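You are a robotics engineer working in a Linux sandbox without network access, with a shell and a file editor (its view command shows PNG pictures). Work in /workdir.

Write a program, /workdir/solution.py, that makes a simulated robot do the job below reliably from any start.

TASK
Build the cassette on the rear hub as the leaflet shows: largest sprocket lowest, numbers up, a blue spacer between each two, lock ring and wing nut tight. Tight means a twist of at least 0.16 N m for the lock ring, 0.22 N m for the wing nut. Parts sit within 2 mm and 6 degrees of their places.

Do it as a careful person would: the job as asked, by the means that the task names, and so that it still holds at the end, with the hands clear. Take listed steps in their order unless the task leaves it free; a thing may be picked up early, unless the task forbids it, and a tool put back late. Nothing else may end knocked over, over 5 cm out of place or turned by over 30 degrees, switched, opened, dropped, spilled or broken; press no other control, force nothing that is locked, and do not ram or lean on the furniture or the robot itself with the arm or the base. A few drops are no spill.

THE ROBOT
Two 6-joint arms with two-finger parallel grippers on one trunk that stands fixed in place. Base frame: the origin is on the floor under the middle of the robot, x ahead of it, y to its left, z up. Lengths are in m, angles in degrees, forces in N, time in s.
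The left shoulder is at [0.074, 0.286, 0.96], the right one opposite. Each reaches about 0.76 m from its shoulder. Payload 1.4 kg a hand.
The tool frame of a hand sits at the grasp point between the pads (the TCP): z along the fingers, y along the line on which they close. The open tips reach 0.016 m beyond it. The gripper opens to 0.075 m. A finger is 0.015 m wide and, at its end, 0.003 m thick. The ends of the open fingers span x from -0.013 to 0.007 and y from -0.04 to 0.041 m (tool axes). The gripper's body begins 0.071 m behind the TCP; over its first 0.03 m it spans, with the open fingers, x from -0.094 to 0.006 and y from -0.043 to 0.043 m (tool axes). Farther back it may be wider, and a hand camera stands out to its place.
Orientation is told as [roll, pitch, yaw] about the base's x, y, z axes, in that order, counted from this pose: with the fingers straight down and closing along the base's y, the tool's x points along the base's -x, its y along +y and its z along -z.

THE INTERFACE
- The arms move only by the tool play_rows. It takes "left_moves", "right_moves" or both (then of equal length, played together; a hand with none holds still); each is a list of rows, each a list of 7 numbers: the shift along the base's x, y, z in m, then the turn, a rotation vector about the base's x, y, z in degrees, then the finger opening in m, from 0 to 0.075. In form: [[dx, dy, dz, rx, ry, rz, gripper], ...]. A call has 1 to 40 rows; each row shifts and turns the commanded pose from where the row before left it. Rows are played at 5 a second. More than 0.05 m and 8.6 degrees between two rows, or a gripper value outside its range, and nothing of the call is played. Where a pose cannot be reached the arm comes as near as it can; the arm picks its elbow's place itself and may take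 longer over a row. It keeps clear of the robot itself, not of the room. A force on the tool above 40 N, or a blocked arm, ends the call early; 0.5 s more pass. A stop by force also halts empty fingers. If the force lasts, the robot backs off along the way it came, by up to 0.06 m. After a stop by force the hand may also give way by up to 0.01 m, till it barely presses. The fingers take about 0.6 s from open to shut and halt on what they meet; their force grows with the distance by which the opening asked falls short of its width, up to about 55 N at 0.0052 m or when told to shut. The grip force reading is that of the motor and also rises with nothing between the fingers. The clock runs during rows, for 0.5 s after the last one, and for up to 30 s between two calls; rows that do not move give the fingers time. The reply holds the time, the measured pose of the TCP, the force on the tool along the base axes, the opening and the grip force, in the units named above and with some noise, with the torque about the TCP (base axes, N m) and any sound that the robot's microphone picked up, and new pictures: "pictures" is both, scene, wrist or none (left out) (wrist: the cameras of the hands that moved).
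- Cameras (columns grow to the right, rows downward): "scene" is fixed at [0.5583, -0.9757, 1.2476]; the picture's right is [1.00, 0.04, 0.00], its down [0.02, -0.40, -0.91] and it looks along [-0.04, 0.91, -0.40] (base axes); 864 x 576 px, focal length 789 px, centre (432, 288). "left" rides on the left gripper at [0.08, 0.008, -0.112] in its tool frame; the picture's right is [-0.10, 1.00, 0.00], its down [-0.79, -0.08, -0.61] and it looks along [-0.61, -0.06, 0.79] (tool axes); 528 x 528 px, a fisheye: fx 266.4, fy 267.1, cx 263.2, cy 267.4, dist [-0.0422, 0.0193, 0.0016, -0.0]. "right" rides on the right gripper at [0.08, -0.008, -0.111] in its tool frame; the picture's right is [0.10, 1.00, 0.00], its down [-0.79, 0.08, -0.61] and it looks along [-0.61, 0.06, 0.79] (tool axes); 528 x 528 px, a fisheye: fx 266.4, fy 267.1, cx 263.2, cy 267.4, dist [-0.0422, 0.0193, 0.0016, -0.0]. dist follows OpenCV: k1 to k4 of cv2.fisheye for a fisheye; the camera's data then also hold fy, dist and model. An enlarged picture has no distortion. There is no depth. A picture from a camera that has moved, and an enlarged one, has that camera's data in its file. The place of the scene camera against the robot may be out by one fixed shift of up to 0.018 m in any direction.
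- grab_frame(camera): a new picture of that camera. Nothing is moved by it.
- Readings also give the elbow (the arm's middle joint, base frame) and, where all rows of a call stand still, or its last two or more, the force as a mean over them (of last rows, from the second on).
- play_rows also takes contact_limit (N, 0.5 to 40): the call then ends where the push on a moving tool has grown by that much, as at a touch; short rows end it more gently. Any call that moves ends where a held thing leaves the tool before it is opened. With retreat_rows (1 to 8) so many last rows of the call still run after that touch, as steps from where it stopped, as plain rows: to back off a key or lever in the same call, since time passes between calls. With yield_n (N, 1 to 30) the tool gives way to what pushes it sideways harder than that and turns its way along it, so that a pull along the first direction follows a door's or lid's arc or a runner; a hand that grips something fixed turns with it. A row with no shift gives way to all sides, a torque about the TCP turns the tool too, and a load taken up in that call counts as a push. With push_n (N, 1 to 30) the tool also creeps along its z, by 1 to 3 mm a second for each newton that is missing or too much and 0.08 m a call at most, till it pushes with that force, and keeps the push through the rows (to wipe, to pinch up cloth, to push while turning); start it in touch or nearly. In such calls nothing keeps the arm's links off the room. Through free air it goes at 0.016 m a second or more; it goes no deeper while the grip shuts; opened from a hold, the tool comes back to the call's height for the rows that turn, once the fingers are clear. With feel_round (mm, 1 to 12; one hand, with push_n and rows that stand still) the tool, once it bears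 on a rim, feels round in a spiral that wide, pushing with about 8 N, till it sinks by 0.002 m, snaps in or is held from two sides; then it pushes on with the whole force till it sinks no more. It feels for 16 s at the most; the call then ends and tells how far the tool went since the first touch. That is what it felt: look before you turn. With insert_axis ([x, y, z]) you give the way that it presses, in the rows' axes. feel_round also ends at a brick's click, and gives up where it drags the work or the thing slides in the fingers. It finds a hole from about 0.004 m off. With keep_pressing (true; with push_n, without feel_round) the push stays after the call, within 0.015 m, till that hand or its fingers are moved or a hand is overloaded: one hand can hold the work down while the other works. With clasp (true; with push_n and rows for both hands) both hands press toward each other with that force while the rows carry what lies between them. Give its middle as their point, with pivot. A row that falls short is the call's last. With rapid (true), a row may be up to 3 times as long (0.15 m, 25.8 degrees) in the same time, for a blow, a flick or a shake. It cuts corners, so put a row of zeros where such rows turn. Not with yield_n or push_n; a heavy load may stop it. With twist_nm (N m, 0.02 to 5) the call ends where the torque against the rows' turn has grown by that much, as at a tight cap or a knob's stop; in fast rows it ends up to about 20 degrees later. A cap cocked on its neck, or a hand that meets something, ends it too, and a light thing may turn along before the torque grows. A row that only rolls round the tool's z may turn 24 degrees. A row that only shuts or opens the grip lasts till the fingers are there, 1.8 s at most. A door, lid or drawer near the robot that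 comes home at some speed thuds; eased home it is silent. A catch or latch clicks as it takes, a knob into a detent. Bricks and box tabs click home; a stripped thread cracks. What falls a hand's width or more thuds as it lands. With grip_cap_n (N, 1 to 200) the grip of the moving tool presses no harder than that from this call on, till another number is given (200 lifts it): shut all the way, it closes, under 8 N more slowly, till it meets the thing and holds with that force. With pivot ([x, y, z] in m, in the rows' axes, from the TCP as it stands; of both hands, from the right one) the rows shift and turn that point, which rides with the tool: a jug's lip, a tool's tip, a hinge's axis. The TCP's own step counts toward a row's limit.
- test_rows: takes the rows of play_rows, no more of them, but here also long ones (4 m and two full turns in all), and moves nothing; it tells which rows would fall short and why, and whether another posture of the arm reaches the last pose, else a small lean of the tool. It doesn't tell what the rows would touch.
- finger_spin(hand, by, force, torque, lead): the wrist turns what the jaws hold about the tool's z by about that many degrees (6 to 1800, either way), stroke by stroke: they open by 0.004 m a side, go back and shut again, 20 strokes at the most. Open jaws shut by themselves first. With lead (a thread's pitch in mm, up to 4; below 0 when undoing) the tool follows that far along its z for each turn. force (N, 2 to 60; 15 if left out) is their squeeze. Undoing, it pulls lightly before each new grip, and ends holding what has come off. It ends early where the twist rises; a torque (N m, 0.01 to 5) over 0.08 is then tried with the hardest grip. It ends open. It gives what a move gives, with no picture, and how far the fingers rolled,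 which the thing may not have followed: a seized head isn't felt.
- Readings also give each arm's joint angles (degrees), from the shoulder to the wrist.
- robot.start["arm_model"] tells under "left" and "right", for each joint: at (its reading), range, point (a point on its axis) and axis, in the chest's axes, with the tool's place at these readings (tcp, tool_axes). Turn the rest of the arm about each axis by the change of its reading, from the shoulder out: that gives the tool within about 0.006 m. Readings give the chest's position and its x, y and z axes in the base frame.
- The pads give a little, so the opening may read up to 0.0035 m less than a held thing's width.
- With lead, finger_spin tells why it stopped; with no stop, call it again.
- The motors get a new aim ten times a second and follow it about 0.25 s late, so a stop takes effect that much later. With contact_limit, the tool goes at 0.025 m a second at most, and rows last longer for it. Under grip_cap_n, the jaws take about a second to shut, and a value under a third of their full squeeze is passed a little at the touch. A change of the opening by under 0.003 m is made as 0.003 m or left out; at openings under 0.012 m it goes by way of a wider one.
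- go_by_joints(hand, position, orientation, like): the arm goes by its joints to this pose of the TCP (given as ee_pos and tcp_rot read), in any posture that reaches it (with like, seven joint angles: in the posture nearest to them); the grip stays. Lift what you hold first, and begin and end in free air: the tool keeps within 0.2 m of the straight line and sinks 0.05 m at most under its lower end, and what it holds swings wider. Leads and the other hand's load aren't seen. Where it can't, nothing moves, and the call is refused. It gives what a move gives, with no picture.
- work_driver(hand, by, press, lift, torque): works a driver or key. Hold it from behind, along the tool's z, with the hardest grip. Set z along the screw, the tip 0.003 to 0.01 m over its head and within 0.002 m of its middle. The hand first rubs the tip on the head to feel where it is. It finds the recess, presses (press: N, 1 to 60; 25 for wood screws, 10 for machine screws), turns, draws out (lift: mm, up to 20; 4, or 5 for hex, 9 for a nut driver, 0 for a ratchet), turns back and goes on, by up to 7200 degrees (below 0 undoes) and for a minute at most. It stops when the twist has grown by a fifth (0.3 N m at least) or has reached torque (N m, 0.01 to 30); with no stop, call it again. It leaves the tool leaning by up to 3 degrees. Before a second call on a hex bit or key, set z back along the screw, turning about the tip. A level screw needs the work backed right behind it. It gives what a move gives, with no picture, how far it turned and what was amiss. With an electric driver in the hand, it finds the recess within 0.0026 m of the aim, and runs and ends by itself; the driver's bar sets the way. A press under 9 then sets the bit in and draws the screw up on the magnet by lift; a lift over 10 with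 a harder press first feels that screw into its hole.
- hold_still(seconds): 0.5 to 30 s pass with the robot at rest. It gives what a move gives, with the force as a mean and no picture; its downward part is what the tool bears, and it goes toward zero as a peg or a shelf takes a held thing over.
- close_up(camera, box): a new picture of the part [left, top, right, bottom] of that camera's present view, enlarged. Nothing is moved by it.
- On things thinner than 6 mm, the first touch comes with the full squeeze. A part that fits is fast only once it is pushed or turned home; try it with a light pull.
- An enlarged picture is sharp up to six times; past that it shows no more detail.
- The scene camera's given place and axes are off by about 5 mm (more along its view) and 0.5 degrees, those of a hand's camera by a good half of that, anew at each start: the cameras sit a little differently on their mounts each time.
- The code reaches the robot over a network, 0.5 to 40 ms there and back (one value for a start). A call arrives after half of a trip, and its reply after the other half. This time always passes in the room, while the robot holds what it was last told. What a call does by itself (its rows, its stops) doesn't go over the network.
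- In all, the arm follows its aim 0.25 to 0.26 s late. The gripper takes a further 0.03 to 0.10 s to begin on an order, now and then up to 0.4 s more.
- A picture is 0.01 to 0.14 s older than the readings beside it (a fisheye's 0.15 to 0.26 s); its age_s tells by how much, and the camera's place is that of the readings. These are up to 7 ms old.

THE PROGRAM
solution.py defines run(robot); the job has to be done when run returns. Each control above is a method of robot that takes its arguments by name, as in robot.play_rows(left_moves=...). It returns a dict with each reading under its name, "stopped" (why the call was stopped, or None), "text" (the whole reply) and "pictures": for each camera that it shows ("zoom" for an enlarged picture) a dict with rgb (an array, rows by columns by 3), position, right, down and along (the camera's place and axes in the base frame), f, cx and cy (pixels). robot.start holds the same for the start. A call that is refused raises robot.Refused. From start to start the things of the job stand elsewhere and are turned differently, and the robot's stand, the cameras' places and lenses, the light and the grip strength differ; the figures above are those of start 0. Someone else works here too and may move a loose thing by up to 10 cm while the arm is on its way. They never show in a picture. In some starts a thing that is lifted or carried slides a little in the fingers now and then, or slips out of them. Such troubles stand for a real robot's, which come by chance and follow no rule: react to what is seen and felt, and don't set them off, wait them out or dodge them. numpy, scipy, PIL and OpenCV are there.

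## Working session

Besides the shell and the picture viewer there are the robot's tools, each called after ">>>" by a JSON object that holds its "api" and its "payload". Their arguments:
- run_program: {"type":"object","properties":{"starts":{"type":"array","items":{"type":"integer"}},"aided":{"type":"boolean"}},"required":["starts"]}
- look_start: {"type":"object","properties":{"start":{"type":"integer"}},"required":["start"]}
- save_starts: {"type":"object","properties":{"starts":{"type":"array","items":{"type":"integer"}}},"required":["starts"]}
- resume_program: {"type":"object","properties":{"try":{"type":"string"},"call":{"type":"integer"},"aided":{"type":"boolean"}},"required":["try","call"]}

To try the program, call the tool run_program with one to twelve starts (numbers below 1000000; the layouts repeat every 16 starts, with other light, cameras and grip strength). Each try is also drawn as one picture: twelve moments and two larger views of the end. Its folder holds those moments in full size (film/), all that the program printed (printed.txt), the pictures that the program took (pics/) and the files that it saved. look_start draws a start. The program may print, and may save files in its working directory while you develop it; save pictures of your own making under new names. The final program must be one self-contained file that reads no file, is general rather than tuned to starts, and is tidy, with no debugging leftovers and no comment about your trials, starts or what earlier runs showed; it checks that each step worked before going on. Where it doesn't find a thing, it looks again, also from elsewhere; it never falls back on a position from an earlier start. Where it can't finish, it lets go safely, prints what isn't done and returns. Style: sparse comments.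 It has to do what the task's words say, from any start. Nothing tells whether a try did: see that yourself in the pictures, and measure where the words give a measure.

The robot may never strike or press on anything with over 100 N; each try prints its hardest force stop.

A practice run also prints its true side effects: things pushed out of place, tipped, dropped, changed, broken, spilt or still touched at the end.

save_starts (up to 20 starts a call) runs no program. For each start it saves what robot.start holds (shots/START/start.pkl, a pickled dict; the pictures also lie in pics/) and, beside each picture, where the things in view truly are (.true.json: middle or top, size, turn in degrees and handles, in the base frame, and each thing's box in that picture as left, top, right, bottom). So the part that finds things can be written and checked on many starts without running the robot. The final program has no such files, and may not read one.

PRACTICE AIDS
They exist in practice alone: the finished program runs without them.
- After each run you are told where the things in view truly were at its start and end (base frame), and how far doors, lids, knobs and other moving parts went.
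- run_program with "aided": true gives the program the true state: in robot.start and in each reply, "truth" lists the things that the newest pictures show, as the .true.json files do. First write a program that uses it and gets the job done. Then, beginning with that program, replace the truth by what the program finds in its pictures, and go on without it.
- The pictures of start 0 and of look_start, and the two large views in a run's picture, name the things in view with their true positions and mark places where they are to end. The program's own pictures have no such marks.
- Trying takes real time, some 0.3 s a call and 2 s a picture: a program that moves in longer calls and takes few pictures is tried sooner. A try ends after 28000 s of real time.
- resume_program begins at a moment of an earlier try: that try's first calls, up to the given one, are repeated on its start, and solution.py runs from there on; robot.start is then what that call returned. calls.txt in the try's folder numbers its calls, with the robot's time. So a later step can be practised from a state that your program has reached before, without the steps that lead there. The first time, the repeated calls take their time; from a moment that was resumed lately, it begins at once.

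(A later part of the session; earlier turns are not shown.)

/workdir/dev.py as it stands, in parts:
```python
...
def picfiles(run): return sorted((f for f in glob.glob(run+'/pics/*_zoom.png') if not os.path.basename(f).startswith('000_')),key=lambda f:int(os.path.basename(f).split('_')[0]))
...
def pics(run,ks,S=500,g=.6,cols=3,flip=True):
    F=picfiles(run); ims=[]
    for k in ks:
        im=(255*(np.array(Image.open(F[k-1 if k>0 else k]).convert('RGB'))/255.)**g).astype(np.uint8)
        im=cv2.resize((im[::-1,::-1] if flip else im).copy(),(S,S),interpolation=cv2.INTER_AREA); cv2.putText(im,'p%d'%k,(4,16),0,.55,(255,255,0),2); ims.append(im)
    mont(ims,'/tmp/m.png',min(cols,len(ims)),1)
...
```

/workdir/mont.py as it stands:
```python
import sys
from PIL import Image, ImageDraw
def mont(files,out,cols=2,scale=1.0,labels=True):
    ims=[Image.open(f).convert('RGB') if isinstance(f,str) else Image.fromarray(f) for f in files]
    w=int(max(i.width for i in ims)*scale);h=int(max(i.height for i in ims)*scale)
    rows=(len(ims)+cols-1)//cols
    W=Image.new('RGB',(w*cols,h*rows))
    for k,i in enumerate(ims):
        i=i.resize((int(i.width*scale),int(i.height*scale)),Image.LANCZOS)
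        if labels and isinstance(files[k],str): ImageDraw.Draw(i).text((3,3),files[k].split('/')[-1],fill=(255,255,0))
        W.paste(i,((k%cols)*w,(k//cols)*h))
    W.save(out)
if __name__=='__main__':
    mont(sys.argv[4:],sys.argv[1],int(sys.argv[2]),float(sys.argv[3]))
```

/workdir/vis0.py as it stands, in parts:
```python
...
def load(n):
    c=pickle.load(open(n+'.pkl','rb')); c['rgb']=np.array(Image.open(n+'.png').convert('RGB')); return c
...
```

>>> {"api": "run_program", "payload": {"starts": [512,513,514,515,517,518,519,520,521,523,525,526], "aided": false}}

```text
start 512: the program ran to its end; ended at 2495 s after 1874 calls; force stops 0; side effects: none; picture: runs/052_start512/film.png
truly, at the start (base frame, m): rear hub middle [0.544, 0.0, 0.829], turned -90.0 degrees; spoke guard middle [0.65, 0.346, 0.762], turned -88.0 degrees; thirty-two tooth sprocket middle [0.655, 0.186, 0.762], turned -88.0 degrees; spacer middle [0.535, -0.211, 0.764], turned -90.0 degrees; twenty-eight tooth sprocket middle [0.49, 0.346, 0.762], turned -88.0 degrees; spacer middle [0.535, -0.291, 0.764], turned -90.0 degrees; twenty-four tooth sprocket middle [0.489, 0.181, 0.762], turned -88.0 degrees; spacer middle [0.435, -0.126, 0.764], turned -90.0 degrees; twenty-one tooth sprocket middle [0.618, -0.137, 0.762], turned -90.0 degrees; spacer middle [0.46, -0.196, 0.764], turned -90.0 degrees; eighteen tooth sprocket middle [0.622, -0.367, 0.762], turned -90.0 degrees; spacer middle [0.468, -0.266, 0.764], turned -90.0 degrees; sixteen tooth sprocket middle [0.625, -0.255, 0.762], turned -90.0 degrees; spacer middle [0.455, -0.336, 0.764], turned -90.0 degrees; fourteen tooth sprocket middle [0.512, -0.127, 0.762], turned -90.0 degrees; spacer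 middle [0.388, -0.181, 0.764], turned -90.0 degrees
truly, at the end (base frame, m): rear hub middle [0.542, -0.002, 0.829], turned -88.0 degrees; spoke guard middle [0.542, -0.002, 0.853], turned -100.0 degrees; thirty-two tooth sprocket middle [0.541, 0.0, 0.855], turned -49.0 degrees; spacer middle [0.543, -0.003, 0.872], turned -69.0 degrees; twenty-eight tooth sprocket middle [0.542, 0.0, 0.86], turned -89.0 degrees; spacer middle [0.543, -0.003, 0.881], turned -60.0 degrees; twenty-four tooth sprocket middle [0.541, -0.001, 0.864], turned -49.0 degrees; spacer middle [0.543, -0.003, 0.862], turned -70.0 degrees; twenty-one tooth sprocket middle [0.541, -0.002, 0.869], turned -9.0 degrees; spacer middle [0.542, -0.003, 0.867], turned -70.0 degrees; eighteen tooth sprocket middle [0.541, -0.003, 0.874], turned 31.0 degrees; spacer middle [0.543, -0.002, 0.885], turned -61.0 degrees; sixteen tooth sprocket middle [0.542, -0.001, 0.878], turned -50.0 degrees; spacer middle [0.543, -0.002, 0.876], turned -51.0 degrees; fourteen tooth sprocket middle [0.542, -0.001, 0.883], turned -90.0 degrees; spacer middle [0.543, -0.002, 0.857], turned -73.0 degrees
The lock ring is tightened to 0.47 N m.
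The wing nut is tightened to 0.46 N m.
The cassette is built.

start 513: the program ran to its end; ended at 1435 s after 1220 calls; force stops 0; side effects: none; picture: runs/052_start513/film.png
truly, at the start (base frame, m): rear hub middle [0.54, 0.05, 0.829], turned -90.0 degrees; spoke guard middle [0.581, 0.41, 0.762], turned -96.0 degrees; thirty-two tooth sprocket middle [0.564, 0.251, 0.762], turned -96.0 degrees; spacer middle [0.539, -0.162, 0.764], turned -89.0 degrees; twenty-eight tooth sprocket middle [0.423, 0.432, 0.762], turned -96.0 degrees; spacer middle [0.539, -0.242, 0.764], turned -89.0 degrees; twenty-four tooth sprocket middle [0.399, 0.269, 0.762], turned -96.0 degrees; spacer middle [0.438, -0.078, 0.764], turned -89.0 degrees; twenty-one tooth sprocket middle [0.621, -0.087, 0.762], turned -89.0 degrees; spacer middle [0.463, -0.147, 0.764], turned -89.0 degrees; eighteen tooth sprocket middle [0.627, -0.317, 0.762], turned -89.0 degrees; spacer middle [0.472, -0.217, 0.764], turned -89.0 degrees; sixteen tooth sprocket middle [0.629, -0.205, 0.762], turned -89.0 degrees; spacer middle [0.46, -0.288, 0.764], turned -89.0 degrees; fourteen tooth sprocket middle [0.515, -0.078, 0.762], turned -89.0 degrees; spacer middle [0.391, -0.133, 0.764], turned -89.0 degrees
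truly, at the end (base frame, m): rear hub middle [0.54, 0.05, 0.829], turned -90.0 degrees; spoke guard middle [0.54, 0.05, 0.853], turned -104.0 degrees; thirty-two tooth sprocket middle [0.541, 0.051, 0.855], turned -130.0 degrees; spacer middle [0.54, 0.049, 0.876], turned -59.0 degrees; twenty-eight tooth sprocket middle [0.54, 0.052, 0.86], turned -90.0 degrees; spacer middle [0.54, 0.049, 0.881], turned -60.0 degrees; twenty-four tooth sprocket middle [0.54, 0.051, 0.864], turned -90.0 degrees; spacer middle [0.54, 0.049, 0.872], turned -81.0 degrees; twenty-one tooth sprocket middle [0.539, 0.05, 0.869], turned -11.0 degrees; spacer middle [0.54, 0.049, 0.867], turned -71.0 degrees; eighteen tooth sprocket middle [0.539, 0.05, 0.874], turned -10.0 degrees; spacer middle [0.54, 0.049, 0.862], turned -61.0 degrees; sixteen tooth sprocket middle [0.54, 0.051, 0.878], turned -89.0 degrees; spacer middle [0.537, 0.051, 0.889], turned -53.0 degrees; fourteen tooth sprocket middle [0.54, 0.051, 0.883], turned -89.0 degrees; spacer middle [0.54, 0.05, 0.857], turned -70.0 degrees
Stopped: no arm can bring the spacer to the hub. Not done: spacer, 12-tooth sprocket, lock ring, sleeve, washer, wing nut

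start 514: the program ran to its end; ended at 2229 s after 1734 calls; force stops 0; side effects: none; picture: runs/052_start514/film.png
truly, at the start (base frame, m): rear hub middle [0.49, 0.2, 0.829], turned -90.0 degrees; spoke guard middle [0.584, 0.533, 0.762], turned -89.0 degrees; thirty-two tooth sprocket middle [0.587, 0.373, 0.762], turned -89.0 degrees; spacer middle [0.485, -0.011, 0.764], turned -90.0 degrees; twenty-eight tooth sprocket middle [0.425, 0.536, 0.762], turned -89.0 degrees; spacer middle [0.485, -0.091, 0.764], turned -90.0 degrees; twenty-four tooth sprocket middle [0.421, 0.37, 0.762], turned -89.0 degrees; spacer middle [0.385, 0.074, 0.764], turned -90.0 degrees; twenty-one tooth sprocket middle [0.568, 0.063, 0.762], turned -90.0 degrees; spacer middle [0.41, 0.004, 0.764], turned -90.0 degrees; eighteen tooth sprocket middle [0.572, -0.167, 0.762], turned -90.0 degrees; spacer middle [0.418, -0.066, 0.764], turned -90.0 degrees; sixteen tooth sprocket middle [0.575, -0.055, 0.762], turned -90.0 degrees; spacer middle [0.405, -0.136, 0.764], turned -90.0 degrees; fourteen tooth sprocket middle [0.462, 0.073, 0.762], turned -90.0 degrees; spacer middle [0.338, 0.019, 0.764], turned -90.0 degrees
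truly, at the end (base frame, m): rear hub middle [0.49, 0.199, 0.829], turned -90.0 degrees; spoke guard middle [0.49, 0.199, 0.853], turned -111.0 degrees; thirty-two tooth sprocket middle [0.491, 0.201, 0.855], turned -130.0 degrees; spacer middle [0.49, 0.199, 0.885], turned -60.0 degrees; twenty-eight tooth sprocket middle [0.491, 0.201, 0.86], turned -130.0 degrees; spacer middle [0.49, 0.199, 0.881], turned -60.0 degrees; twenty-four tooth sprocket middle [0.491, 0.2, 0.864], turned -130.0 degrees; spacer middle [0.49, 0.199, 0.857], turned -72.0 degrees; twenty-one tooth sprocket middle [0.491, 0.2, 0.869], turned -130.0 degrees; spacer middle [0.49, 0.199, 0.876], turned -59.0 degrees; eighteen tooth sprocket middle [0.489, 0.201, 0.874], turned -49.0 degrees; spacer middle [0.49, 0.199, 0.872], turned -50.0 degrees; sixteen tooth sprocket middle [0.489, 0.201, 0.878], turned -89.0 degrees; spacer middle [0.491, 0.199, 0.867], turned -51.0 degrees; fourteen tooth sprocket middle [0.489, 0.2, 0.883], turned -89.0 degrees; spacer middle [0.49, 0.199, 0.862], turned -53.0 degrees
The lock ring is tightened to 0.38 N m.
The wing nut is tightened to 0.46 N m.
The cassette is built.

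start 515: the program ran to its end; ended at 2233 s after 1710 calls; force stops 0; side effects: none; picture: runs/052_start515/film.png
truly, at the start (base frame, m): rear hub middle [0.49, 0.15, 0.829], turned -90.0 degrees; spoke guard middle [0.591, 0.484, 0.762], turned -89.0 degrees; thirty-two tooth sprocket middle [0.595, 0.324, 0.762], turned -89.0 degrees; spacer middle [0.507, -0.067, 0.764], turned -93.0 degrees; twenty-eight tooth sprocket middle [0.432, 0.485, 0.762], turned -89.0 degrees; spacer middle [0.503, -0.146, 0.764], turned -93.0 degrees; twenty-four tooth sprocket middle [0.43, 0.32, 0.762], turned -89.0 degrees; spacer middle [0.412, 0.024, 0.764], turned -93.0 degrees; twenty-one tooth sprocket middle [0.594, 0.003, 0.762], turned -93.0 degrees; spacer middle [0.433, -0.048, 0.764], turned -93.0 degrees; eighteen tooth sprocket middle [0.585, -0.227, 0.762], turned -93.0 degrees; spacer middle [0.437, -0.118, 0.764], turned -93.0 degrees; sixteen tooth sprocket middle [0.594, -0.116, 0.762], turned -93.0 degrees; spacer middle [0.42, -0.187, 0.764], turned -93.0 degrees; fourteen tooth sprocket middle [0.489, 0.018, 0.762], turned -93.0 degrees; spacer middle [0.362, -0.029, 0.764], turned -93.0 degrees
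truly, at the end (base frame, m): rear hub middle [0.49, 0.15, 0.829], turned -90.0 degrees; spoke guard middle [0.49, 0.15, 0.853], turned -109.0 degrees; thirty-two tooth sprocket middle [0.49, 0.152, 0.855], turned -89.0 degrees; twenty-eight tooth sprocket middle [0.491, 0.151, 0.86], turned -129.0 degrees; spacer middle [0.49, 0.15, 0.885], turned -64.0 degrees; twenty-four tooth sprocket middle [0.492, 0.15, 0.864], turned -169.0 degrees; spacer middle [0.49, 0.149, 0.872], turned -72.0 degrees; twenty-one tooth sprocket middle [0.49, 0.151, 0.869], turned -90.0 degrees; spacer middle [0.491, 0.149, 0.876], turned -70.0 degrees; eighteen tooth sprocket middle [0.49, 0.151, 0.874], turned -90.0 degrees; spacer middle [0.49, 0.149, 0.867], turned -63.0 degrees; sixteen tooth sprocket middle [0.49, 0.151, 0.878], turned -50.0 degrees; spacer middle [0.49, 0.15, 0.862], turned -62.0 degrees; fourteen tooth sprocket middle [0.49, 0.151, 0.883], turned -89.0 degrees; spacer middle [0.49, 0.15, 0.857], turned -62.0 degrees; twelve tooth sprocket middle [0.49, 0.151, 0.888], turned -89.0 degrees
The lock ring is tightened to 0.41 N m.
The wing nut is tightened to 0.44 N m.
The cassette is built.

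start 517: the program ran to its end; ended at 2048 s after 1605 calls; force stops 0; side effects: none; picture: runs/052_start517/film.png
truly, at the start (base frame, m): rear hub middle [0.438, 0.152, 0.829], turned -88.0 degrees; spoke guard middle [0.568, 0.498, 0.762], turned -90.0 degrees; thirty-two tooth sprocket middle [0.569, 0.338, 0.762], turned -90.0 degrees; spacer middle [0.435, -0.061, 0.764], turned -90.0 degrees; twenty-eight tooth sprocket middle [0.409, 0.503, 0.762], turned -90.0 degrees; spacer middle [0.435, -0.141, 0.764], turned -90.0 degrees; twenty-four tooth sprocket middle [0.403, 0.338, 0.762], turned -90.0 degrees; spacer middle [0.335, 0.024, 0.764], turned -90.0 degrees; twenty-one tooth sprocket middle [0.518, 0.013, 0.762], turned -90.0 degrees; spacer middle [0.36, -0.046, 0.764], turned -90.0 degrees; eighteen tooth sprocket middle [0.522, -0.217, 0.762], turned -90.0 degrees; spacer middle [0.368, -0.116, 0.764], turned -90.0 degrees; sixteen tooth sprocket middle [0.525, -0.105, 0.762], turned -90.0 degrees; spacer middle [0.355, -0.186, 0.764], turned -90.0 degrees; fourteen tooth sprocket middle [0.412, 0.023, 0.762], turned -90.0 degrees; spacer middle [0.288, -0.031, 0.764], turned -90.0 degrees
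truly, at the end (base frame, m): rear hub middle [0.438, 0.152, 0.829], turned -89.0 degrees; spoke guard middle [0.438, 0.152, 0.853], turned -107.0 degrees; thirty-two tooth sprocket middle [0.438, 0.154, 0.855], turned -88.0 degrees; spacer middle [0.439, 0.151, 0.881], turned -68.0 degrees; twenty-eight tooth sprocket middle [0.438, 0.154, 0.86], turned -88.0 degrees; spacer middle [0.439, 0.151, 0.862], turned -60.0 degrees; twenty-four tooth sprocket middle [0.438, 0.153, 0.864], turned -88.0 degrees; spacer middle [0.439, 0.152, 0.885], turned -67.0 degrees; twenty-one tooth sprocket middle [0.438, 0.153, 0.869], turned -88.0 degrees; spacer middle [0.439, 0.151, 0.876], turned -57.0 degrees; eighteen tooth sprocket middle [0.437, 0.152, 0.874], turned -8.0 degrees; spacer middle [0.439, 0.152, 0.857], turned -59.0 degrees; sixteen tooth sprocket middle [0.438, 0.153, 0.878], turned -48.0 degrees; spacer middle [0.439, 0.152, 0.867], turned -46.0 degrees; fourteen tooth sprocket middle [0.438, 0.153, 0.883], turned -88.0 degrees; spacer middle [0.439, 0.151, 0.872], turned -57.0 degrees
The lock ring is tightened to 0.38 N m.
The wing nut is tightened to 0.48 N m.
The cassette is built.

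start 518: the program ran to its end; ended at 2728 s after 2116 calls; force stops 0; side effects: none; picture: runs/052_start518/film.png
truly, at the start (base frame, m): rear hub middle [0.575, 0.15, 0.829], turned 164.0 degrees; spoke guard middle [0.583, 0.476, 0.762], turned -95.0 degrees; thirty-two tooth sprocket middle [0.57, 0.317, 0.762], turned -95.0 degrees; spacer middle [0.557, -0.064, 0.764], turned -90.0 degrees; twenty-eight tooth sprocket middle [0.425, 0.494, 0.762], turned -95.0 degrees; spacer middle [0.558, -0.144, 0.764], turned -90.0 degrees; twenty-four tooth sprocket middle [0.404, 0.33, 0.762], turned -95.0 degrees; spacer middle [0.457, 0.02, 0.764], turned -90.0 degrees; twenty-one tooth sprocket middle [0.64, 0.011, 0.762], turned -90.0 degrees; spacer middle [0.482, -0.05, 0.764], turned -90.0 degrees; eighteen tooth sprocket middle [0.645, -0.22, 0.762], turned -90.0 degrees; spacer middle [0.491, -0.119, 0.764], turned -90.0 degrees; sixteen tooth sprocket middle [0.647, -0.108, 0.762], turned -90.0 degrees; spacer middle [0.478, -0.19, 0.764], turned -90.0 degrees; fourteen tooth sprocket middle [0.534, 0.019, 0.762], turned -90.0 degrees; spacer middle [0.41, -0.035, 0.764], turned -90.0 degrees
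truly, at the end (base frame, m): rear hub middle [0.574, 0.148, 0.829], turned 164.0 degrees; spoke guard middle [0.574, 0.148, 0.853], turned -104.0 degrees; thirty-two tooth sprocket middle [0.575, 0.15, 0.855], turned -116.0 degrees; twenty-eight tooth sprocket middle [0.575, 0.15, 0.86], turned -116.0 degrees; spacer middle [0.574, 0.148, 0.885], turned -70.0 degrees; twenty-four tooth sprocket middle [0.575, 0.149, 0.864], turned -116.0 degrees; spacer middle [0.574, 0.148, 0.862], turned -76.0 degrees; twenty-one tooth sprocket middle [0.575, 0.149, 0.869], turned -156.0 degrees; eighteen tooth sprocket middle [0.574, 0.15, 0.874], turned -75.0 degrees; spacer middle [0.574, 0.148, 0.867], turned -68.0 degrees; sixteen tooth sprocket middle [0.574, 0.15, 0.878], turned -76.0 degrees; spacer middle [0.575, 0.148, 0.872], turned -45.0 degrees; fourteen tooth sprocket middle [0.574, 0.149, 0.883], turned -76.0 degrees; spacer middle [0.574, 0.148, 0.857], turned -68.0 degrees; twelve tooth sprocket middle [0.574, 0.149, 0.888], turned -36.0 degrees; axle sleeve middle [0.574, 0.149, 0.894], turned 117.0 degrees
The lock ring is tightened to 0.38 N m.
The wing nut is tightened to 0.45 N m.
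The cassette is built.

start 519: the program ran to its end; ended at 2042 s after 1584 calls; force stops 1, the hardest at 40 N; side effects: none; picture: runs/052_start519/film.png
truly, at the start (base frame, m): rear hub middle [0.39, 0.15, 0.829], turned -90.0 degrees; spoke guard middle [0.429, 0.489, 0.762], turned -99.0 degrees; thirty-two tooth sprocket middle [0.406, 0.331, 0.762], turned -99.0 degrees; spacer middle [0.424, -0.062, 0.764], turned -92.0 degrees; twenty-eight tooth sprocket middle [0.272, 0.517, 0.762], turned -99.0 degrees; spacer middle [0.421, -0.142, 0.764], turned -92.0 degrees; twenty-four tooth sprocket middle [0.241, 0.355, 0.762], turned -99.0 degrees; spacer middle [0.327, 0.026, 0.764], turned -92.0 degrees; twenty-one tooth sprocket middle [0.509, 0.009, 0.762], turned -92.0 degrees; spacer middle [0.349, -0.045, 0.764], turned -92.0 degrees; eighteen tooth sprocket middle [0.506, -0.221, 0.762], turned -92.0 degrees; spacer middle [0.355, -0.115, 0.764], turned -92.0 degrees; sixteen tooth sprocket middle [0.512, -0.109, 0.762], turned -92.0 degrees; spacer middle [0.34, -0.184, 0.764], turned -92.0 degrees; fourteen tooth sprocket middle [0.403, 0.022, 0.762], turned -92.0 degrees; spacer middle [0.278, -0.027, 0.764], turned -92.0 degrees
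truly, at the end (base frame, m): rear hub middle [0.39, 0.15, 0.829], turned -90.0 degrees; spoke guard middle [0.39, 0.15, 0.853], turned -111.0 degrees; thirty-two tooth sprocket middle [0.39, 0.152, 0.855], turned -89.0 degrees; spacer middle [0.39, 0.149, 0.881], turned -71.0 degrees; twenty-eight tooth sprocket middle [0.392, 0.15, 0.86], turned -169.0 degrees; spacer middle [0.39, 0.149, 0.885], turned -64.0 degrees; twenty-four tooth sprocket middle [0.389, 0.15, 0.864], turned -10.0 degrees; spacer middle [0.39, 0.149, 0.862], turned -62.0 degrees; twenty-one tooth sprocket middle [0.39, 0.151, 0.869], turned -90.0 degrees; spacer middle [0.39, 0.149, 0.876], turned -62.0 degrees; eighteen tooth sprocket middle [0.389, 0.15, 0.874], turned -9.0 degrees; spacer middle [0.391, 0.149, 0.872], turned -63.0 degrees; sixteen tooth sprocket middle [0.389, 0.151, 0.878], turned -51.0 degrees; spacer middle [0.391, 0.149, 0.867], turned -54.0 degrees; fourteen tooth sprocket middle [0.39, 0.151, 0.883], turned -91.0 degrees; spacer middle [0.39, 0.15, 0.857], turned -62.0 degrees
The lock ring is tightened to 0.36 N m.
The wing nut is tightened to 0.44 N m.
The cassette is built.

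start 520: the program ran to its end; ended at 2052 s after 1601 calls; force stops 0; side effects: none; picture: runs/052_start520/film.png
truly, at the start (base frame, m): rear hub middle [0.44, 0.15, 0.829], turned -90.0 degrees; spoke guard middle [0.501, 0.504, 0.762], turned -86.0 degrees; thirty-two tooth sprocket middle [0.514, 0.345, 0.762], turned -86.0 degrees; spacer middle [0.428, -0.067, 0.764], turned -89.0 degrees; twenty-eight tooth sprocket middle [0.342, 0.497, 0.762], turned -86.0 degrees; spacer middle [0.429, -0.147, 0.764], turned -89.0 degrees; twenty-four tooth sprocket middle [0.348, 0.332, 0.762], turned -86.0 degrees; spacer middle [0.327, 0.017, 0.764], turned -89.0 degrees; twenty-one tooth sprocket middle [0.51, 0.008, 0.762], turned -89.0 degrees; spacer middle [0.353, -0.053, 0.764], turned -89.0 degrees; eighteen tooth sprocket middle [0.516, -0.222, 0.762], turned -89.0 degrees; spacer middle [0.361, -0.122, 0.764], turned -89.0 degrees; sixteen tooth sprocket middle [0.518, -0.11, 0.762], turned -89.0 degrees; spacer middle [0.349, -0.193, 0.764], turned -89.0 degrees; fourteen tooth sprocket middle [0.404, 0.017, 0.762], turned -89.0 degrees; spacer middle [0.28, -0.038, 0.764], turned -89.0 degrees
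truly, at the end (base frame, m): rear hub middle [0.44, 0.15, 0.829], turned -90.0 degrees; spoke guard middle [0.44, 0.15, 0.853], turned -104.0 degrees; thirty-two tooth sprocket middle [0.44, 0.152, 0.855], turned -90.0 degrees; spacer middle [0.441, 0.149, 0.885], turned -60.0 degrees; twenty-eight tooth sprocket middle [0.44, 0.151, 0.86], turned -89.0 degrees; spacer middle [0.441, 0.149, 0.876], turned -59.0 degrees; twenty-four tooth sprocket middle [0.44, 0.151, 0.864], turned -89.0 degrees; spacer middle [0.441, 0.149, 0.872], turned -58.0 degrees; twenty-one tooth sprocket middle [0.44, 0.151, 0.869], turned -91.0 degrees; spacer middle [0.441, 0.149, 0.881], turned -58.0 degrees; eighteen tooth sprocket middle [0.439, 0.15, 0.874], turned -10.0 degrees; spacer middle [0.441, 0.149, 0.862], turned -58.0 degrees; sixteen tooth sprocket middle [0.439, 0.151, 0.878], turned -49.0 degrees; spacer middle [0.441, 0.149, 0.867], turned -48.0 degrees; fourteen tooth sprocket middle [0.441, 0.151, 0.883], turned -130.0 degrees; spacer middle [0.44, 0.15, 0.857], turned -59.0 degrees
The lock ring is tightened to 0.39 N m.
The wing nut is tightened to 0.46 N m.
The cassette is built.

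start 521: the program ran to its end; ended at 2140 s after 1651 calls; force stops 0; side effects: none; picture: runs/052_start521/film.png
truly, at the start (base frame, m): rear hub middle [0.49, 0.1, 0.829], turned -90.0 degrees; spoke guard middle [0.562, 0.437, 0.762], turned -96.0 degrees; thirty-two tooth sprocket middle [0.547, 0.278, 0.762], turned -96.0 degrees; spacer middle [0.499, -0.112, 0.764], turned -87.0 degrees; twenty-eight tooth sprocket middle [0.405, 0.458, 0.762], turned -96.0 degrees; spacer middle [0.503, -0.192, 0.764], turned -87.0 degrees; twenty-four tooth sprocket middle [0.381, 0.294, 0.762], turned -96.0 degrees; spacer middle [0.395, -0.032, 0.764], turned -87.0 degrees; twenty-one tooth sprocket middle [0.579, -0.034, 0.762], turned -87.0 degrees; spacer middle [0.423, -0.101, 0.764], turned -87.0 degrees; eighteen tooth sprocket middle [0.593, -0.264, 0.762], turned -87.0 degrees; spacer middle [0.435, -0.17, 0.764], turned -87.0 degrees; sixteen tooth sprocket middle [0.591, -0.152, 0.762], turned -87.0 degrees; spacer middle [0.425, -0.241, 0.764], turned -87.0 degrees; fourteen tooth sprocket middle [0.472, -0.03, 0.762], turned -87.0 degrees; spacer middle [0.351, -0.089, 0.764], turned -87.0 degrees
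truly, at the end (base frame, m): rear hub middle [0.49, 0.1, 0.829], turned -90.0 degrees; spoke guard middle [0.49, 0.1, 0.853], turned -96.0 degrees; thirty-two tooth sprocket middle [0.49, 0.102, 0.855], turned -90.0 degrees; spacer middle [0.49, 0.099, 0.876], turned -80.0 degrees; twenty-eight tooth sprocket middle [0.49, 0.101, 0.86], turned -89.0 degrees; spacer middle [0.491, 0.099, 0.881], turned -55.0 degrees; twenty-four tooth sprocket middle [0.49, 0.101, 0.864], turned -90.0 degrees; spacer middle [0.49, 0.099, 0.872], turned -79.0 degrees; twenty-one tooth sprocket middle [0.489, 0.1, 0.869], turned -11.0 degrees; spacer middle [0.491, 0.099, 0.867], turned -65.0 degrees; eighteen tooth sprocket middle [0.489, 0.1, 0.874], turned -9.0 degrees; spacer middle [0.491, 0.099, 0.862], turned -68.0 degrees; sixteen tooth sprocket middle [0.49, 0.101, 0.878], turned -51.0 degrees; spacer middle [0.491, 0.099, 0.885], turned -57.0 degrees; fourteen tooth sprocket middle [0.49, 0.1, 0.883], turned -90.0 degrees; spacer middle [0.491, 0.099, 0.857], turned -67.0 degrees
The lock ring is tightened to 0.47 N m.
The wing nut is tightened to 0.56 N m.
The cassette is built.

start 523: the program ran to its end; ended at 2169 s after 1689 calls; force stops 0; side effects: none; picture: runs/052_start523/film.png
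truly, at the start (base frame, m): rear hub middle [0.49, 0.1, 0.829], turned -90.0 degrees; spoke guard middle [0.495, 0.427, 0.762], turned -89.0 degrees; thirty-two tooth sprocket middle [0.498, 0.267, 0.762], turned -89.0 degrees; spacer middle [0.492, -0.11, 0.764], turned -88.0 degrees; twenty-eight tooth sprocket middle [0.336, 0.429, 0.762], turned -89.0 degrees; spacer middle [0.494, -0.19, 0.764], turned -88.0 degrees; twenty-four tooth sprocket middle [0.332, 0.264, 0.762], turned -89.0 degrees; spacer middle [0.39, -0.028, 0.764], turned -88.0 degrees; twenty-one tooth sprocket middle [0.573, -0.034, 0.762], turned -88.0 degrees; spacer middle [0.417, -0.097, 0.764], turned -88.0 degrees; eighteen tooth sprocket middle [0.583, -0.264, 0.762], turned -88.0 degrees; spacer middle [0.426, -0.167, 0.764], turned -88.0 degrees; sixteen tooth sprocket middle [0.583, -0.152, 0.762], turned -88.0 degrees; spacer middle [0.415, -0.237, 0.764], turned -88.0 degrees; fourteen tooth sprocket middle [0.467, -0.027, 0.762], turned -88.0 degrees; spacer middle [0.344, -0.084, 0.764], turned -88.0 degrees
truly, at the end (base frame, m): rear hub middle [0.49, 0.1, 0.829], turned -90.0 degrees; spoke guard middle [0.49, 0.1, 0.853], turned -100.0 degrees; thirty-two tooth sprocket middle [0.489, 0.101, 0.855], turned -51.0 degrees; twenty-eight tooth sprocket middle [0.49, 0.101, 0.86], turned -91.0 degrees; spacer middle [0.49, 0.099, 0.881], turned -59.0 degrees; twenty-four tooth sprocket middle [0.489, 0.101, 0.864], turned -51.0 degrees; spacer middle [0.49, 0.099, 0.872], turned -70.0 degrees; twenty-one tooth sprocket middle [0.489, 0.1, 0.869], turned -11.0 degrees; spacer middle [0.49, 0.099, 0.867], turned -74.0 degrees; eighteen tooth sprocket middle [0.489, 0.1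, 0.874], turned -10.0 degrees; spacer middle [0.491, 0.099, 0.862], turned -70.0 degrees; sixteen tooth sprocket middle [0.49, 0.1, 0.878], turned -50.0 degrees; spacer middle [0.49, 0.099, 0.885], turned -59.0 degrees; fourteen tooth sprocket middle [0.49, 0.101, 0.883], turned -90.0 degrees; spacer middle [0.49, 0.099, 0.857], turned -69.0 degrees; twelve tooth sprocket middle [0.49, 0.1, 0.888], turned -51.0 degrees
The lock ring is tightened to 0.43 N m.
The wing nut is tightened to 0.47 N m.
The cassette is built.

start 525: the program ran to its end; ended at 1437 s after 1230 calls; force stops 0; side effects: cs guard is still touched; picture: runs/052_start525/film.png
truly, at the start (base frame, m): rear hub middle [0.49, 0.05, 0.829], turned -90.0 degrees; spoke guard middle [0.599, 0.39, 0.762], turned -84.0 degrees; thirty-two tooth sprocket middle [0.615, 0.231, 0.762], turned -84.0 degrees; spacer middle [0.496, -0.159, 0.764], turned -90.0 degrees; twenty-eight tooth sprocket middle [0.44, 0.379, 0.762], turned -84.0 degrees; spacer middle [0.496, -0.239, 0.764], turned -90.0 degrees; twenty-four tooth sprocket middle [0.45, 0.214, 0.762], turned -84.0 degrees; spacer middle [0.395, -0.074, 0.764], turned -90.0 degrees; twenty-one tooth sprocket middle [0.578, -0.085, 0.762], turned -90.0 degrees; spacer middle [0.42, -0.144, 0.764], turned -90.0 degrees; eighteen tooth sprocket middle [0.583, -0.315, 0.762], turned -90.0 degrees; spacer middle [0.429, -0.214, 0.764], turned -90.0 degrees; sixteen tooth sprocket middle [0.586, -0.203, 0.762], turned -90.0 degrees; spacer middle [0.416, -0.284, 0.764], turned -90.0 degrees; fourteen tooth sprocket middle [0.472, -0.076, 0.762], turned -90.0 degrees; spacer middle [0.348, -0.13, 0.764], turned -90.0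 degrees
truly, at the end (base frame, m): rear hub middle [0.49, 0.052, 0.829], turned -90.0 degrees; spoke guard middle [0.49, 0.052, 0.853], turned -101.0 degrees; thirty-two tooth sprocket middle [0.49, 0.054, 0.855], turned -93.0 degrees; spacer middle [0.49, 0.052, 0.876], turned -70.0 degrees; twenty-eight tooth sprocket middle [0.49, 0.054, 0.86], turned -91.0 degrees; spacer middle [0.497, -0.235, 0.764], turned -90.0 degrees; twenty-four tooth sprocket middle [0.489, 0.054, 0.864], turned -51.0 degrees; spacer middle [0.49, 0.052, 0.867], turned -71.0 degrees; twenty-one tooth sprocket middle [0.489, 0.053, 0.869], turned -11.0 degrees; spacer middle [0.49, 0.052, 0.862], turned -71.0 degrees; eighteen tooth sprocket middle [0.489, 0.053, 0.874], turned -10.0 degrees; spacer middle [0.491, 0.052, 0.872], turned -59.0 degrees; sixteen tooth sprocket middle [0.49, 0.053, 0.878], turned -90.0 degrees; spacer middle [0.491, 0.052, 0.881], turned -50.0 degrees; fourteen tooth sprocket middle [0.474, -0.069, 0.762], turned -99.0 degrees; spacer middle [0.49, 0.052, 0.857], turned -72.0 degrees
Stopped: the left arm cannot make way. Not done: 14-tooth sprocket, spacer, 12-tooth sprocket, lock ring, sleeve, washer, wing nut
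Cannot stand back: the left arm cannot make way

start 526: the program ran to its end; ended at 2430 s after 1792 calls; force stops 0; side effects: none; picture: runs/052_start526/film.png
truly, at the start (base frame, m): rear hub middle [0.537, 0.052, 0.829], turned -92.0 degrees; spoke guard middle [0.563, 0.388, 0.762], turned -89.0 degrees; thirty-two tooth sprocket middle [0.567, 0.229, 0.762], turned -89.0 degrees; spacer middle [0.535, -0.161, 0.764], turned -90.0 degrees; twenty-eight tooth sprocket middle [0.403, 0.389, 0.762], turned -89.0 degrees; spacer middle [0.535, -0.241, 0.764], turned -90.0 degrees; twenty-four tooth sprocket middle [0.402, 0.224, 0.762], turned -89.0 degrees; spacer middle [0.435, -0.076, 0.764], turned -90.0 degrees; twenty-one tooth sprocket middle [0.618, -0.087, 0.762], turned -90.0 degrees; spacer middle [0.46, -0.146, 0.764], turned -90.0 degrees; eighteen tooth sprocket middle [0.622, -0.317, 0.762], turned -90.0 degrees; spacer middle [0.468, -0.216, 0.764], turned -90.0 degrees; sixteen tooth sprocket middle [0.625, -0.205, 0.762], turned -90.0 degrees; spacer middle [0.455, -0.286, 0.764], turned -90.0 degrees; fourteen tooth sprocket middle [0.512, -0.077, 0.762], turned -90.0 degrees; spacer middle [0.388, -0.131, 0.764], turned -90.0 degrees
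truly, at the end (base frame, m): rear hub middle [0.537, 0.052, 0.829], turned -92.0 degrees; spoke guard middle [0.537, 0.052, 0.853], turned -98.0 degrees; thirty-two tooth sprocket middle [0.535, 0.054, 0.855], turned -51.0 degrees; twenty-eight tooth sprocket middle [0.536, 0.054, 0.86], turned -92.0 degrees; spacer middle [0.537, 0.052, 0.885], turned -62.0 degrees; twenty-four tooth sprocket middle [0.536, 0.053, 0.864], turned -51.0 degrees; spacer middle [0.537, 0.052, 0.862], turned -72.0 degrees; twenty-one tooth sprocket middle [0.535, 0.052, 0.869], turned -12.0 degrees; eighteen tooth sprocket middle [0.536, 0.051, 0.874], turned 29.0 degrees; spacer middle [0.537, 0.052, 0.872], turned -61.0 degrees; sixteen tooth sprocket middle [0.536, 0.053, 0.878], turned -52.0 degrees; spacer middle [0.537, 0.052, 0.881], turned -51.0 degrees; fourteen tooth sprocket middle [0.537, 0.053, 0.883], turned -91.0 degrees; spacer middle [0.537, 0.052, 0.857], turned -73.0 degrees; twelve tooth sprocket middle [0.536, 0.053, 0.888], turned -51.0 degrees; axle sleeve middle [0.537, 0.052, 0.894], turned -70.0 degrees
The lock ring is tightened to 0.40 N m.
The wing nut is tightened to 0.55 N m.
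The cassette is built.
```

```bash
cd /workdir; cp -r src old/src_052; cp solution.py old/solution_052.py; ls runs/052_start525 runs/052_start513; for r in 513 525; do ls runs/052_start$r/pics/*.png | wc -l; tail -5 runs/052_start$r/calls.txt; done; grep -v -E 'play_rows$|close_up$' runs/052_start5{13,19,25}/calls.txt | head; sed -n 50,110p dev.py
```

```text
runs/052_start513:
calls.txt
film
film.png
pics
printed.txt
solution.py

runs/052_start525:
calls.txt
film
film.png
pics
printed.txt
solution.py
295
1216 1424.2 s close_up
1217 1427.5 s play_rows
1218 1429.4 s play_rows
1219 1433.2 s play_rows
1220 1434.7 s play_rows
279
1226 1428.4 s play_rows
1227 1429.6 s play_rows
1228 1430.8 s play_rows
1229 1432.7 s play_rows
1230 1436.8 s play_rows
        if ok.sum()<10: print(k,'n',len(A),'not seen'); continue
        B=A[ok]; w=np.ones(len(B))
        for _ in range(10):
            x=np.linalg.solve((B[:,:2].T*w)@B[:,:2]+np.eye(2)*3,(B[:,:2].T*w)@B[:,2]); e=B[:,2]-B[:,:2]@x; w=1/(1+(e/.8)**2)**2
        print(k,'n',len(A),'seen %.2f'%(np.sum(abs(e)<1)/len(A)),'dr %.2f dz %.2f'%tuple(x))
class Up(pickle.Unpickler):
    def persistent_load(self,k): return globals()[k[1]] if k[0]=='cls' else k[1]
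def records(run):
    u=Up(open(run+'/rec.pkl','rb')); out=[]
    while True:
        try: out.append(u.load())
        except (EOFError,pickle.UnpicklingError): return out
def fat(run,d):
    v=View.__new__(View); v.__dict__.update(d); v.rgb=np.array(Image.open(picfiles(run)[d["rgb"]-1]).convert('RGB')); v.smooth=cv2.GaussianBlur(v.rgb.astype(np.float32),(0,0),.8); return v
def brief(p): return '%s yaw %.1f tilt %s'%(p.p*1000,p.yaw,rotvec(swing(Z,p.R[:,2]))[:2])
def picfiles(run): return sorted((f for f in glob.glob(run+'/pics/*_zoom.png') if not os.path.basename(f).startswith('000_')),key=lambda f:int(os.path.basename(f).split('_')[0]))
def cells014(st):
    run=f'runs/014_start{st}'; R=records(run); out=[]
    for f in picfiles(run):
        c=json.load(open(f[:-3]+'json'))
        for r in R:
            if abs(c['f']-r['view']['focal'][0])<.01 and abs(c['cx']-r['view']['centre'][0])<.01 and norm(r['view']['pose'].p-c['position'])<.02:
                d=dict(r['view']); d['rgb']=picfiles(run).index(f)+1; out.append((fat(run,d),r['cell'],r['blind']))
    return out
def log(*a): print(*a)
def record(*a,**k): pass
def offline(run,cls=None,name='state.pkl'):
    d=pickle.load(open(run+'/'+name,'rb')); cls=cls or Carrier
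    class R: pass
    st=pickle.load(open('/workdir/shots/0/start.pkl','rb')); r=R(); r.start=st; b=cls(r)
    for p,x in zip(b.parts,d['parts']): p.pose=None if x is None else Pose(*x)
    b.hub=Pose(*d['hub'])
    for n,a in b.arms.items():
        e=d['arms'][n]; a.base=e['base']; a.offset=e['offset']; a.mount=Pose(*e['mount']); a.read=Pose(*e['read']); a.aim=Pose(*e['aim'])
    return b
def rehome(v,hub):
    w=View.__new__(View); w.__dict__.update(v.__dict__); w.pose=hub.inv@v.pose; return w
def polarity(items,sh,span=3):
    """residual (px) against the brightness step along the normal"""
    M=[]
    for it in items:
        v,pose=it[:2]; P,px,n,o=sh.edges(v,pose,it[2] if len(it)>2 else ())
        off,st=edge_peaks(v.smooth,px,n,span); b=(st/(1+(off/2)**2)**2).argmax(1); r=np.arange(len(P)); m=off[r,b]; s=st[r,b]
        a,c=[sample(v.smooth,(px+(m+d)[:,None]*n)[None])[0].mean(1) for d in (-2.5,2.5)]
        M.append(np.c_[m,a,c,o][(s>.6)&(abs(m)<2)])
    M=np.vstack(M); d=np.log((M[:,2]+5)/(M[:,1]+5))
    for lo,hi in ((-9,-1.2),(-1.2,-.6),(-.6,-.2),(.2,.6),(.6,1.2),(1.2,9)):
        k=(d>lo)&(d<hi)&(M[:,3]>0)
        if k.sum()>20: print('  outside/inside log ratio',lo,hi,'n',k.sum(),'median %.2f'%np.median(M[k,0]))
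Prism.bevel=0.0

def pics(run,ks,S=500,g=.6,cols=3,flip=True):
    F=picfiles(run); ims=[]
    for k in ks:
        im=(255*(np.array(Image.open(F[k-1 if k>0 else k]).convert('RGB'))/255.)**g).astype(np.uint8)
        im=cv2.resize((im[::-1,::-1] if flip else im).copy(),(S,S),interpolation=cv2.INTER_AREA); cv2.putText(im,'p%d'%k,(4,16),0,.55,(255,255,0),2); ims.append(im)
    mont(ims,'/tmp/m.png',min(cols,len(ims)),1)
def pairs(run,ks,where='seated'):
    R=[r for r in records(run) if r['tag']=='locate' and r['where'].startswith(where)]; out=[]
    for k in ks:
        a=[r for r in R if r['views'][0]['rgb']==k]; hub=[r for r in a if len(r['shape'].solids)>len(r['shape'].bodies)][-1]; own=[r for r in a if len(r['shape'].solids)==len(r['shape'].bodies)][-1]
```

View /workdir/runs/052_start525/film.png

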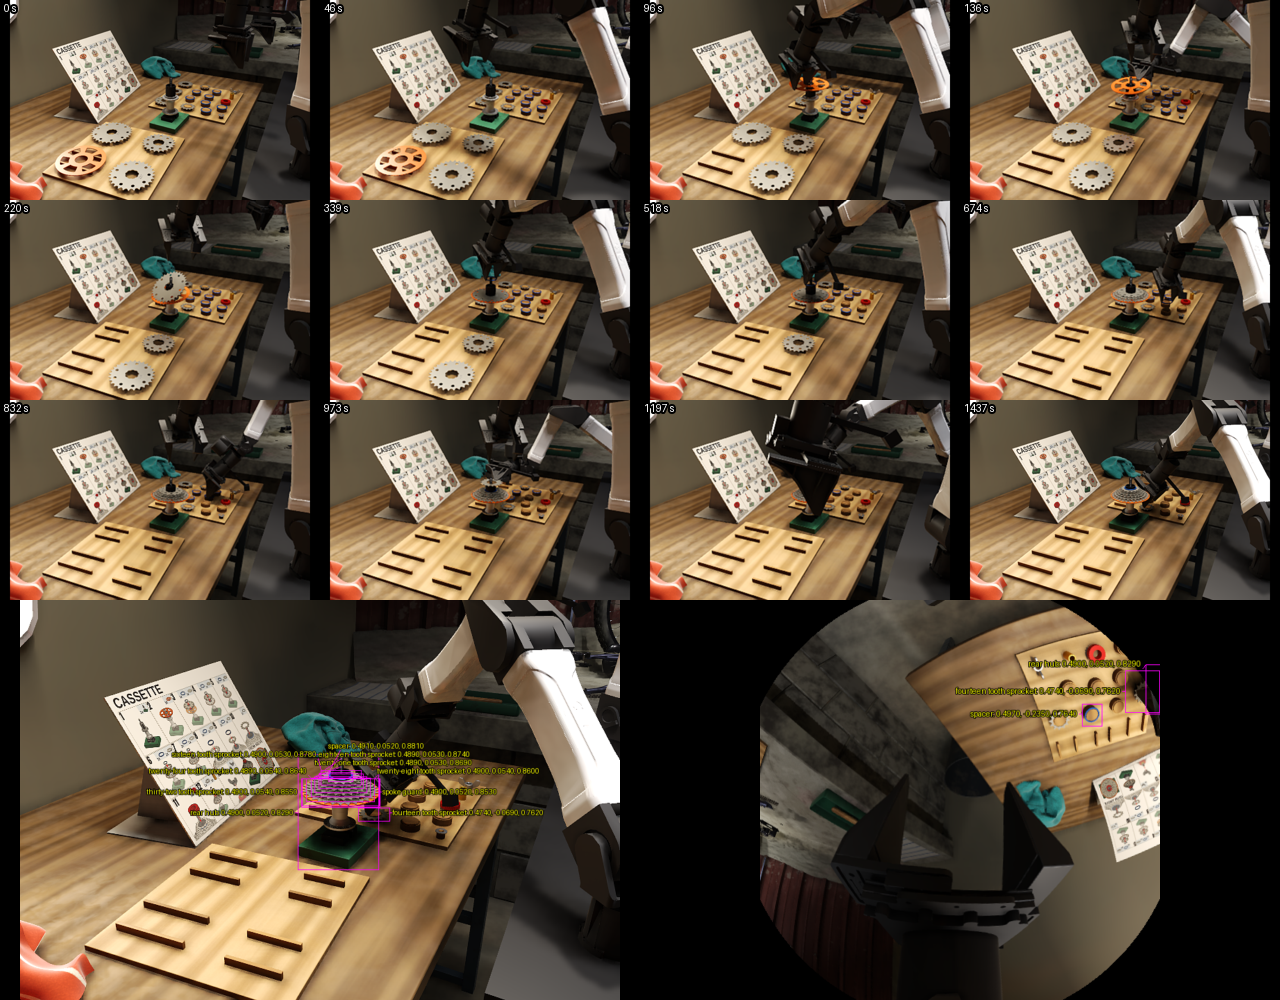

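```bash
cd /workdir; cat > /tmp/f.py <<'E'
from dev import *
run='runs/052_start525'; F=picfiles(run)
for k in range(len(F)-22,len(F)):
    c=json.load(open(F[k][:-3]+'json'))
    if k==len(F)-1: print(c)
    print(k+1,os.path.basename(F[k]),np.round(c['position'],4),np.round(c['along'],2))
pics(run,range(len(F)-15,len(F)+1),S=380,cols=4)
E
timeout 100 python3 - < /tmp/f.py; tail -150 runs/052_start525/calls.txt | awk '{printf "%s:%s%s ",$1,$2,substr($4,1,1)}'
```

```text
255 1109_zoom.png [0.35 0.22 1.06] [ 0.55 -0.75 -0.37]
256 1114_zoom.png [ 0.36 -0.01  0.88] [ 0.83 -0.4  -0.38]
257 1117_zoom.png [ 0.36 -0.02  0.85] [ 0.85 -0.39 -0.36]
258 1125_zoom.png [ 0.36 -0.02  0.83] [ 0.84 -0.38 -0.39]
259 1132_zoom.png [ 0.36 -0.02  0.83] [ 0.84 -0.37 -0.4 ]
260 1140_zoom.png [ 0.36 -0.02  0.83] [ 0.84 -0.37 -0.39]
261 1148_zoom.png [ 0.36 -0.02  0.83] [ 0.84 -0.37 -0.39]
262 1152_zoom.png [ 0.36 -0.02  0.83] [ 0.84 -0.37 -0.39]
263 1159_zoom.png [ 0.36 -0.02  0.83] [ 0.84 -0.37 -0.39]
264 1166_zoom.png [ 0.36 -0.02  0.83] [ 0.84 -0.37 -0.39]
265 1173_zoom.png [ 0.36 -0.01  0.83] [ 0.84 -0.37 -0.39]
266 1181_zoom.png [ 0.36 -0.02  0.83] [ 0.84 -0.37 -0.39]
267 1219_zoom.png [ 0.35 -0.05  0.86] [ 0.98 -0.01 -0.22]
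268 1222_zoom.png [ 0.35 -0.03  0.84] [ 0.96 -0.19 -0.21]
269 1232_zoom.png [ 0.35 -0.03  0.81] [ 0.94 -0.22 -0.26]
270 1239_zoom.png [ 0.35 -0.03  0.81] [ 0.94 -0.22 -0.25]
271 1245_zoom.png [ 0.35 -0.03  0.81] [ 0.94 -0.22 -0.25]
272 1254_zoom.png [ 0.35 -0.03  0.81] [ 0.95 -0.21 -0.24]
273 1258_zoom.png [ 0.35 -0.03  0.81] [ 0.95 -0.21 -0.24]
274 1263_zoom.png [ 0.35 -0.03  0.81] [ 0.94 -0.23 -0.26]
275 1270_zoom.png [ 0.35 -0.03  0.81] [ 0.94 -0.22 -0.26]
{'position': [0.3485, -0.0313, 0.8139], 'right': [0.2533, 0.9629, 0.0928], 'down': [0.2263, -0.1523, 0.9621], 'along': [0.9406, -0.2227, -0.2566], 'f': 901.4, 'cx': 252.6, 'cy': 452.9, 'age_s': 0.212}
276 1277_zoom.png [ 0.35 -0.03  0.81] [ 0.94 -0.22 -0.26]
1081:1264.9p 1082:1265.7p 1083:1266.4p 1084:1267.1p 1085:1267.1c 1086:1268.1p 1087:1268.9p 1088:1269.6p 1089:1269.6c 1090:1271.6p 1091:1273.5p 1092:1275.5p 1093:1277.4p 1094:1279.3p 1095:1280.0p 1096:1280.1c 1097:1282.1p 1098:1284.0p 1099:1285.9p 1100:1287.8p 1101:1289.8p 1102:1290.5p 1103:1290.5c 1104:1292.5p 1105:1294.4p 1106:1296.4p 1107:1298.3p 1108:1300.2p 1109:1300.9p 1110:1301.0c 1111:1301.8p 1112:1302.5p 1113:1303.2p 1114:1303.9p 1115:1304.7p 1116:1305.4p 1117:1306.1p 1118:1306.1c 1119:1309.8p 1120:1310.5p 1121:1311.8p 1122:1313.3p 1123:1314.6p 1124:1315.3p 1125:1316.0p 1126:1317.2p 1127:1318.7p 1128:1319.7p 1129:1320.9p 1130:1322.4p 1131:1323.5p 1132:1324.6p 1133:1326.6p 1134:1327.7p 1135:1328.9p 1136:1330.6p 1137:1331.8p 1138:1333.0p 1139:1334.8p 1140:1336.0p 1141:1337.1p 1142:1339.3p 1143:1340.5p 1144:1341.6p 1145:1343.5p 1146:1344.8p 1147:1345.9p 1148:1347.8p 1149:1349.0p 1150:1350.4p 1151:1351.1p 1152:1351.8p 1153:1352.5p 1154:1353.3p 1155:1353.3c 1156:1354.9p 1157:1355.6p 1158:1355.6c 1159:1356.4p 1160:1357.1p 1161:1358.0p 1162:1360.0p 1163:1361.9p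 1164:1363.8p 1165:1365.7p 1166:1366.7p 1167:1367.4p 1168:1367.4c 1169:1369.4p 1170:1371.3p 1171:1373.3p 1172:1374.3p 1173:1375.0p 1174:1375.8p 1175:1375.8c 1176:1377.8p 1177:1379.7p 1178:1381.6p 1179:1382.6p 1180:1383.3p 1181:1383.3c 1182:1384.1p 1183:1384.8p 1184:1385.6p 1185:1386.3p 1186:1387.0p 1187:1387.8p 1188:1388.5p 1189:1389.2p 1190:1389.2c 1191:1390.0p 1192:1390.8p 1193:1391.5p 1194:1391.5c 1195:1393.5p 1196:1395.4p 1197:1396.3p 1198:1397.1p 1199:1397.1c 1200:1399.1p 1201:1401.0p 1202:1403.0p 1203:1403.9p 1204:1404.6p 1205:1404.6c 1206:1406.6p 1207:1408.6p 1208:1410.5p 1209:1412.4p 1210:1414.3p 1211:1415.1p 1212:1415.1c 1213:1415.9p 1214:1416.6p 1215:1417.3p 1216:1418.1p 1217:1418.8p 1218:1419.5p 1219:1420.2p 1220:1421.2p 1221:1422.7p 1222:1423.9p 1223:1424.6p 1224:1425.3p 1225:1426.5p 1226:1428.4p 1227:1429.6p 1228:1430.8p 1229:1432.7p 1230:1436.8p 
```

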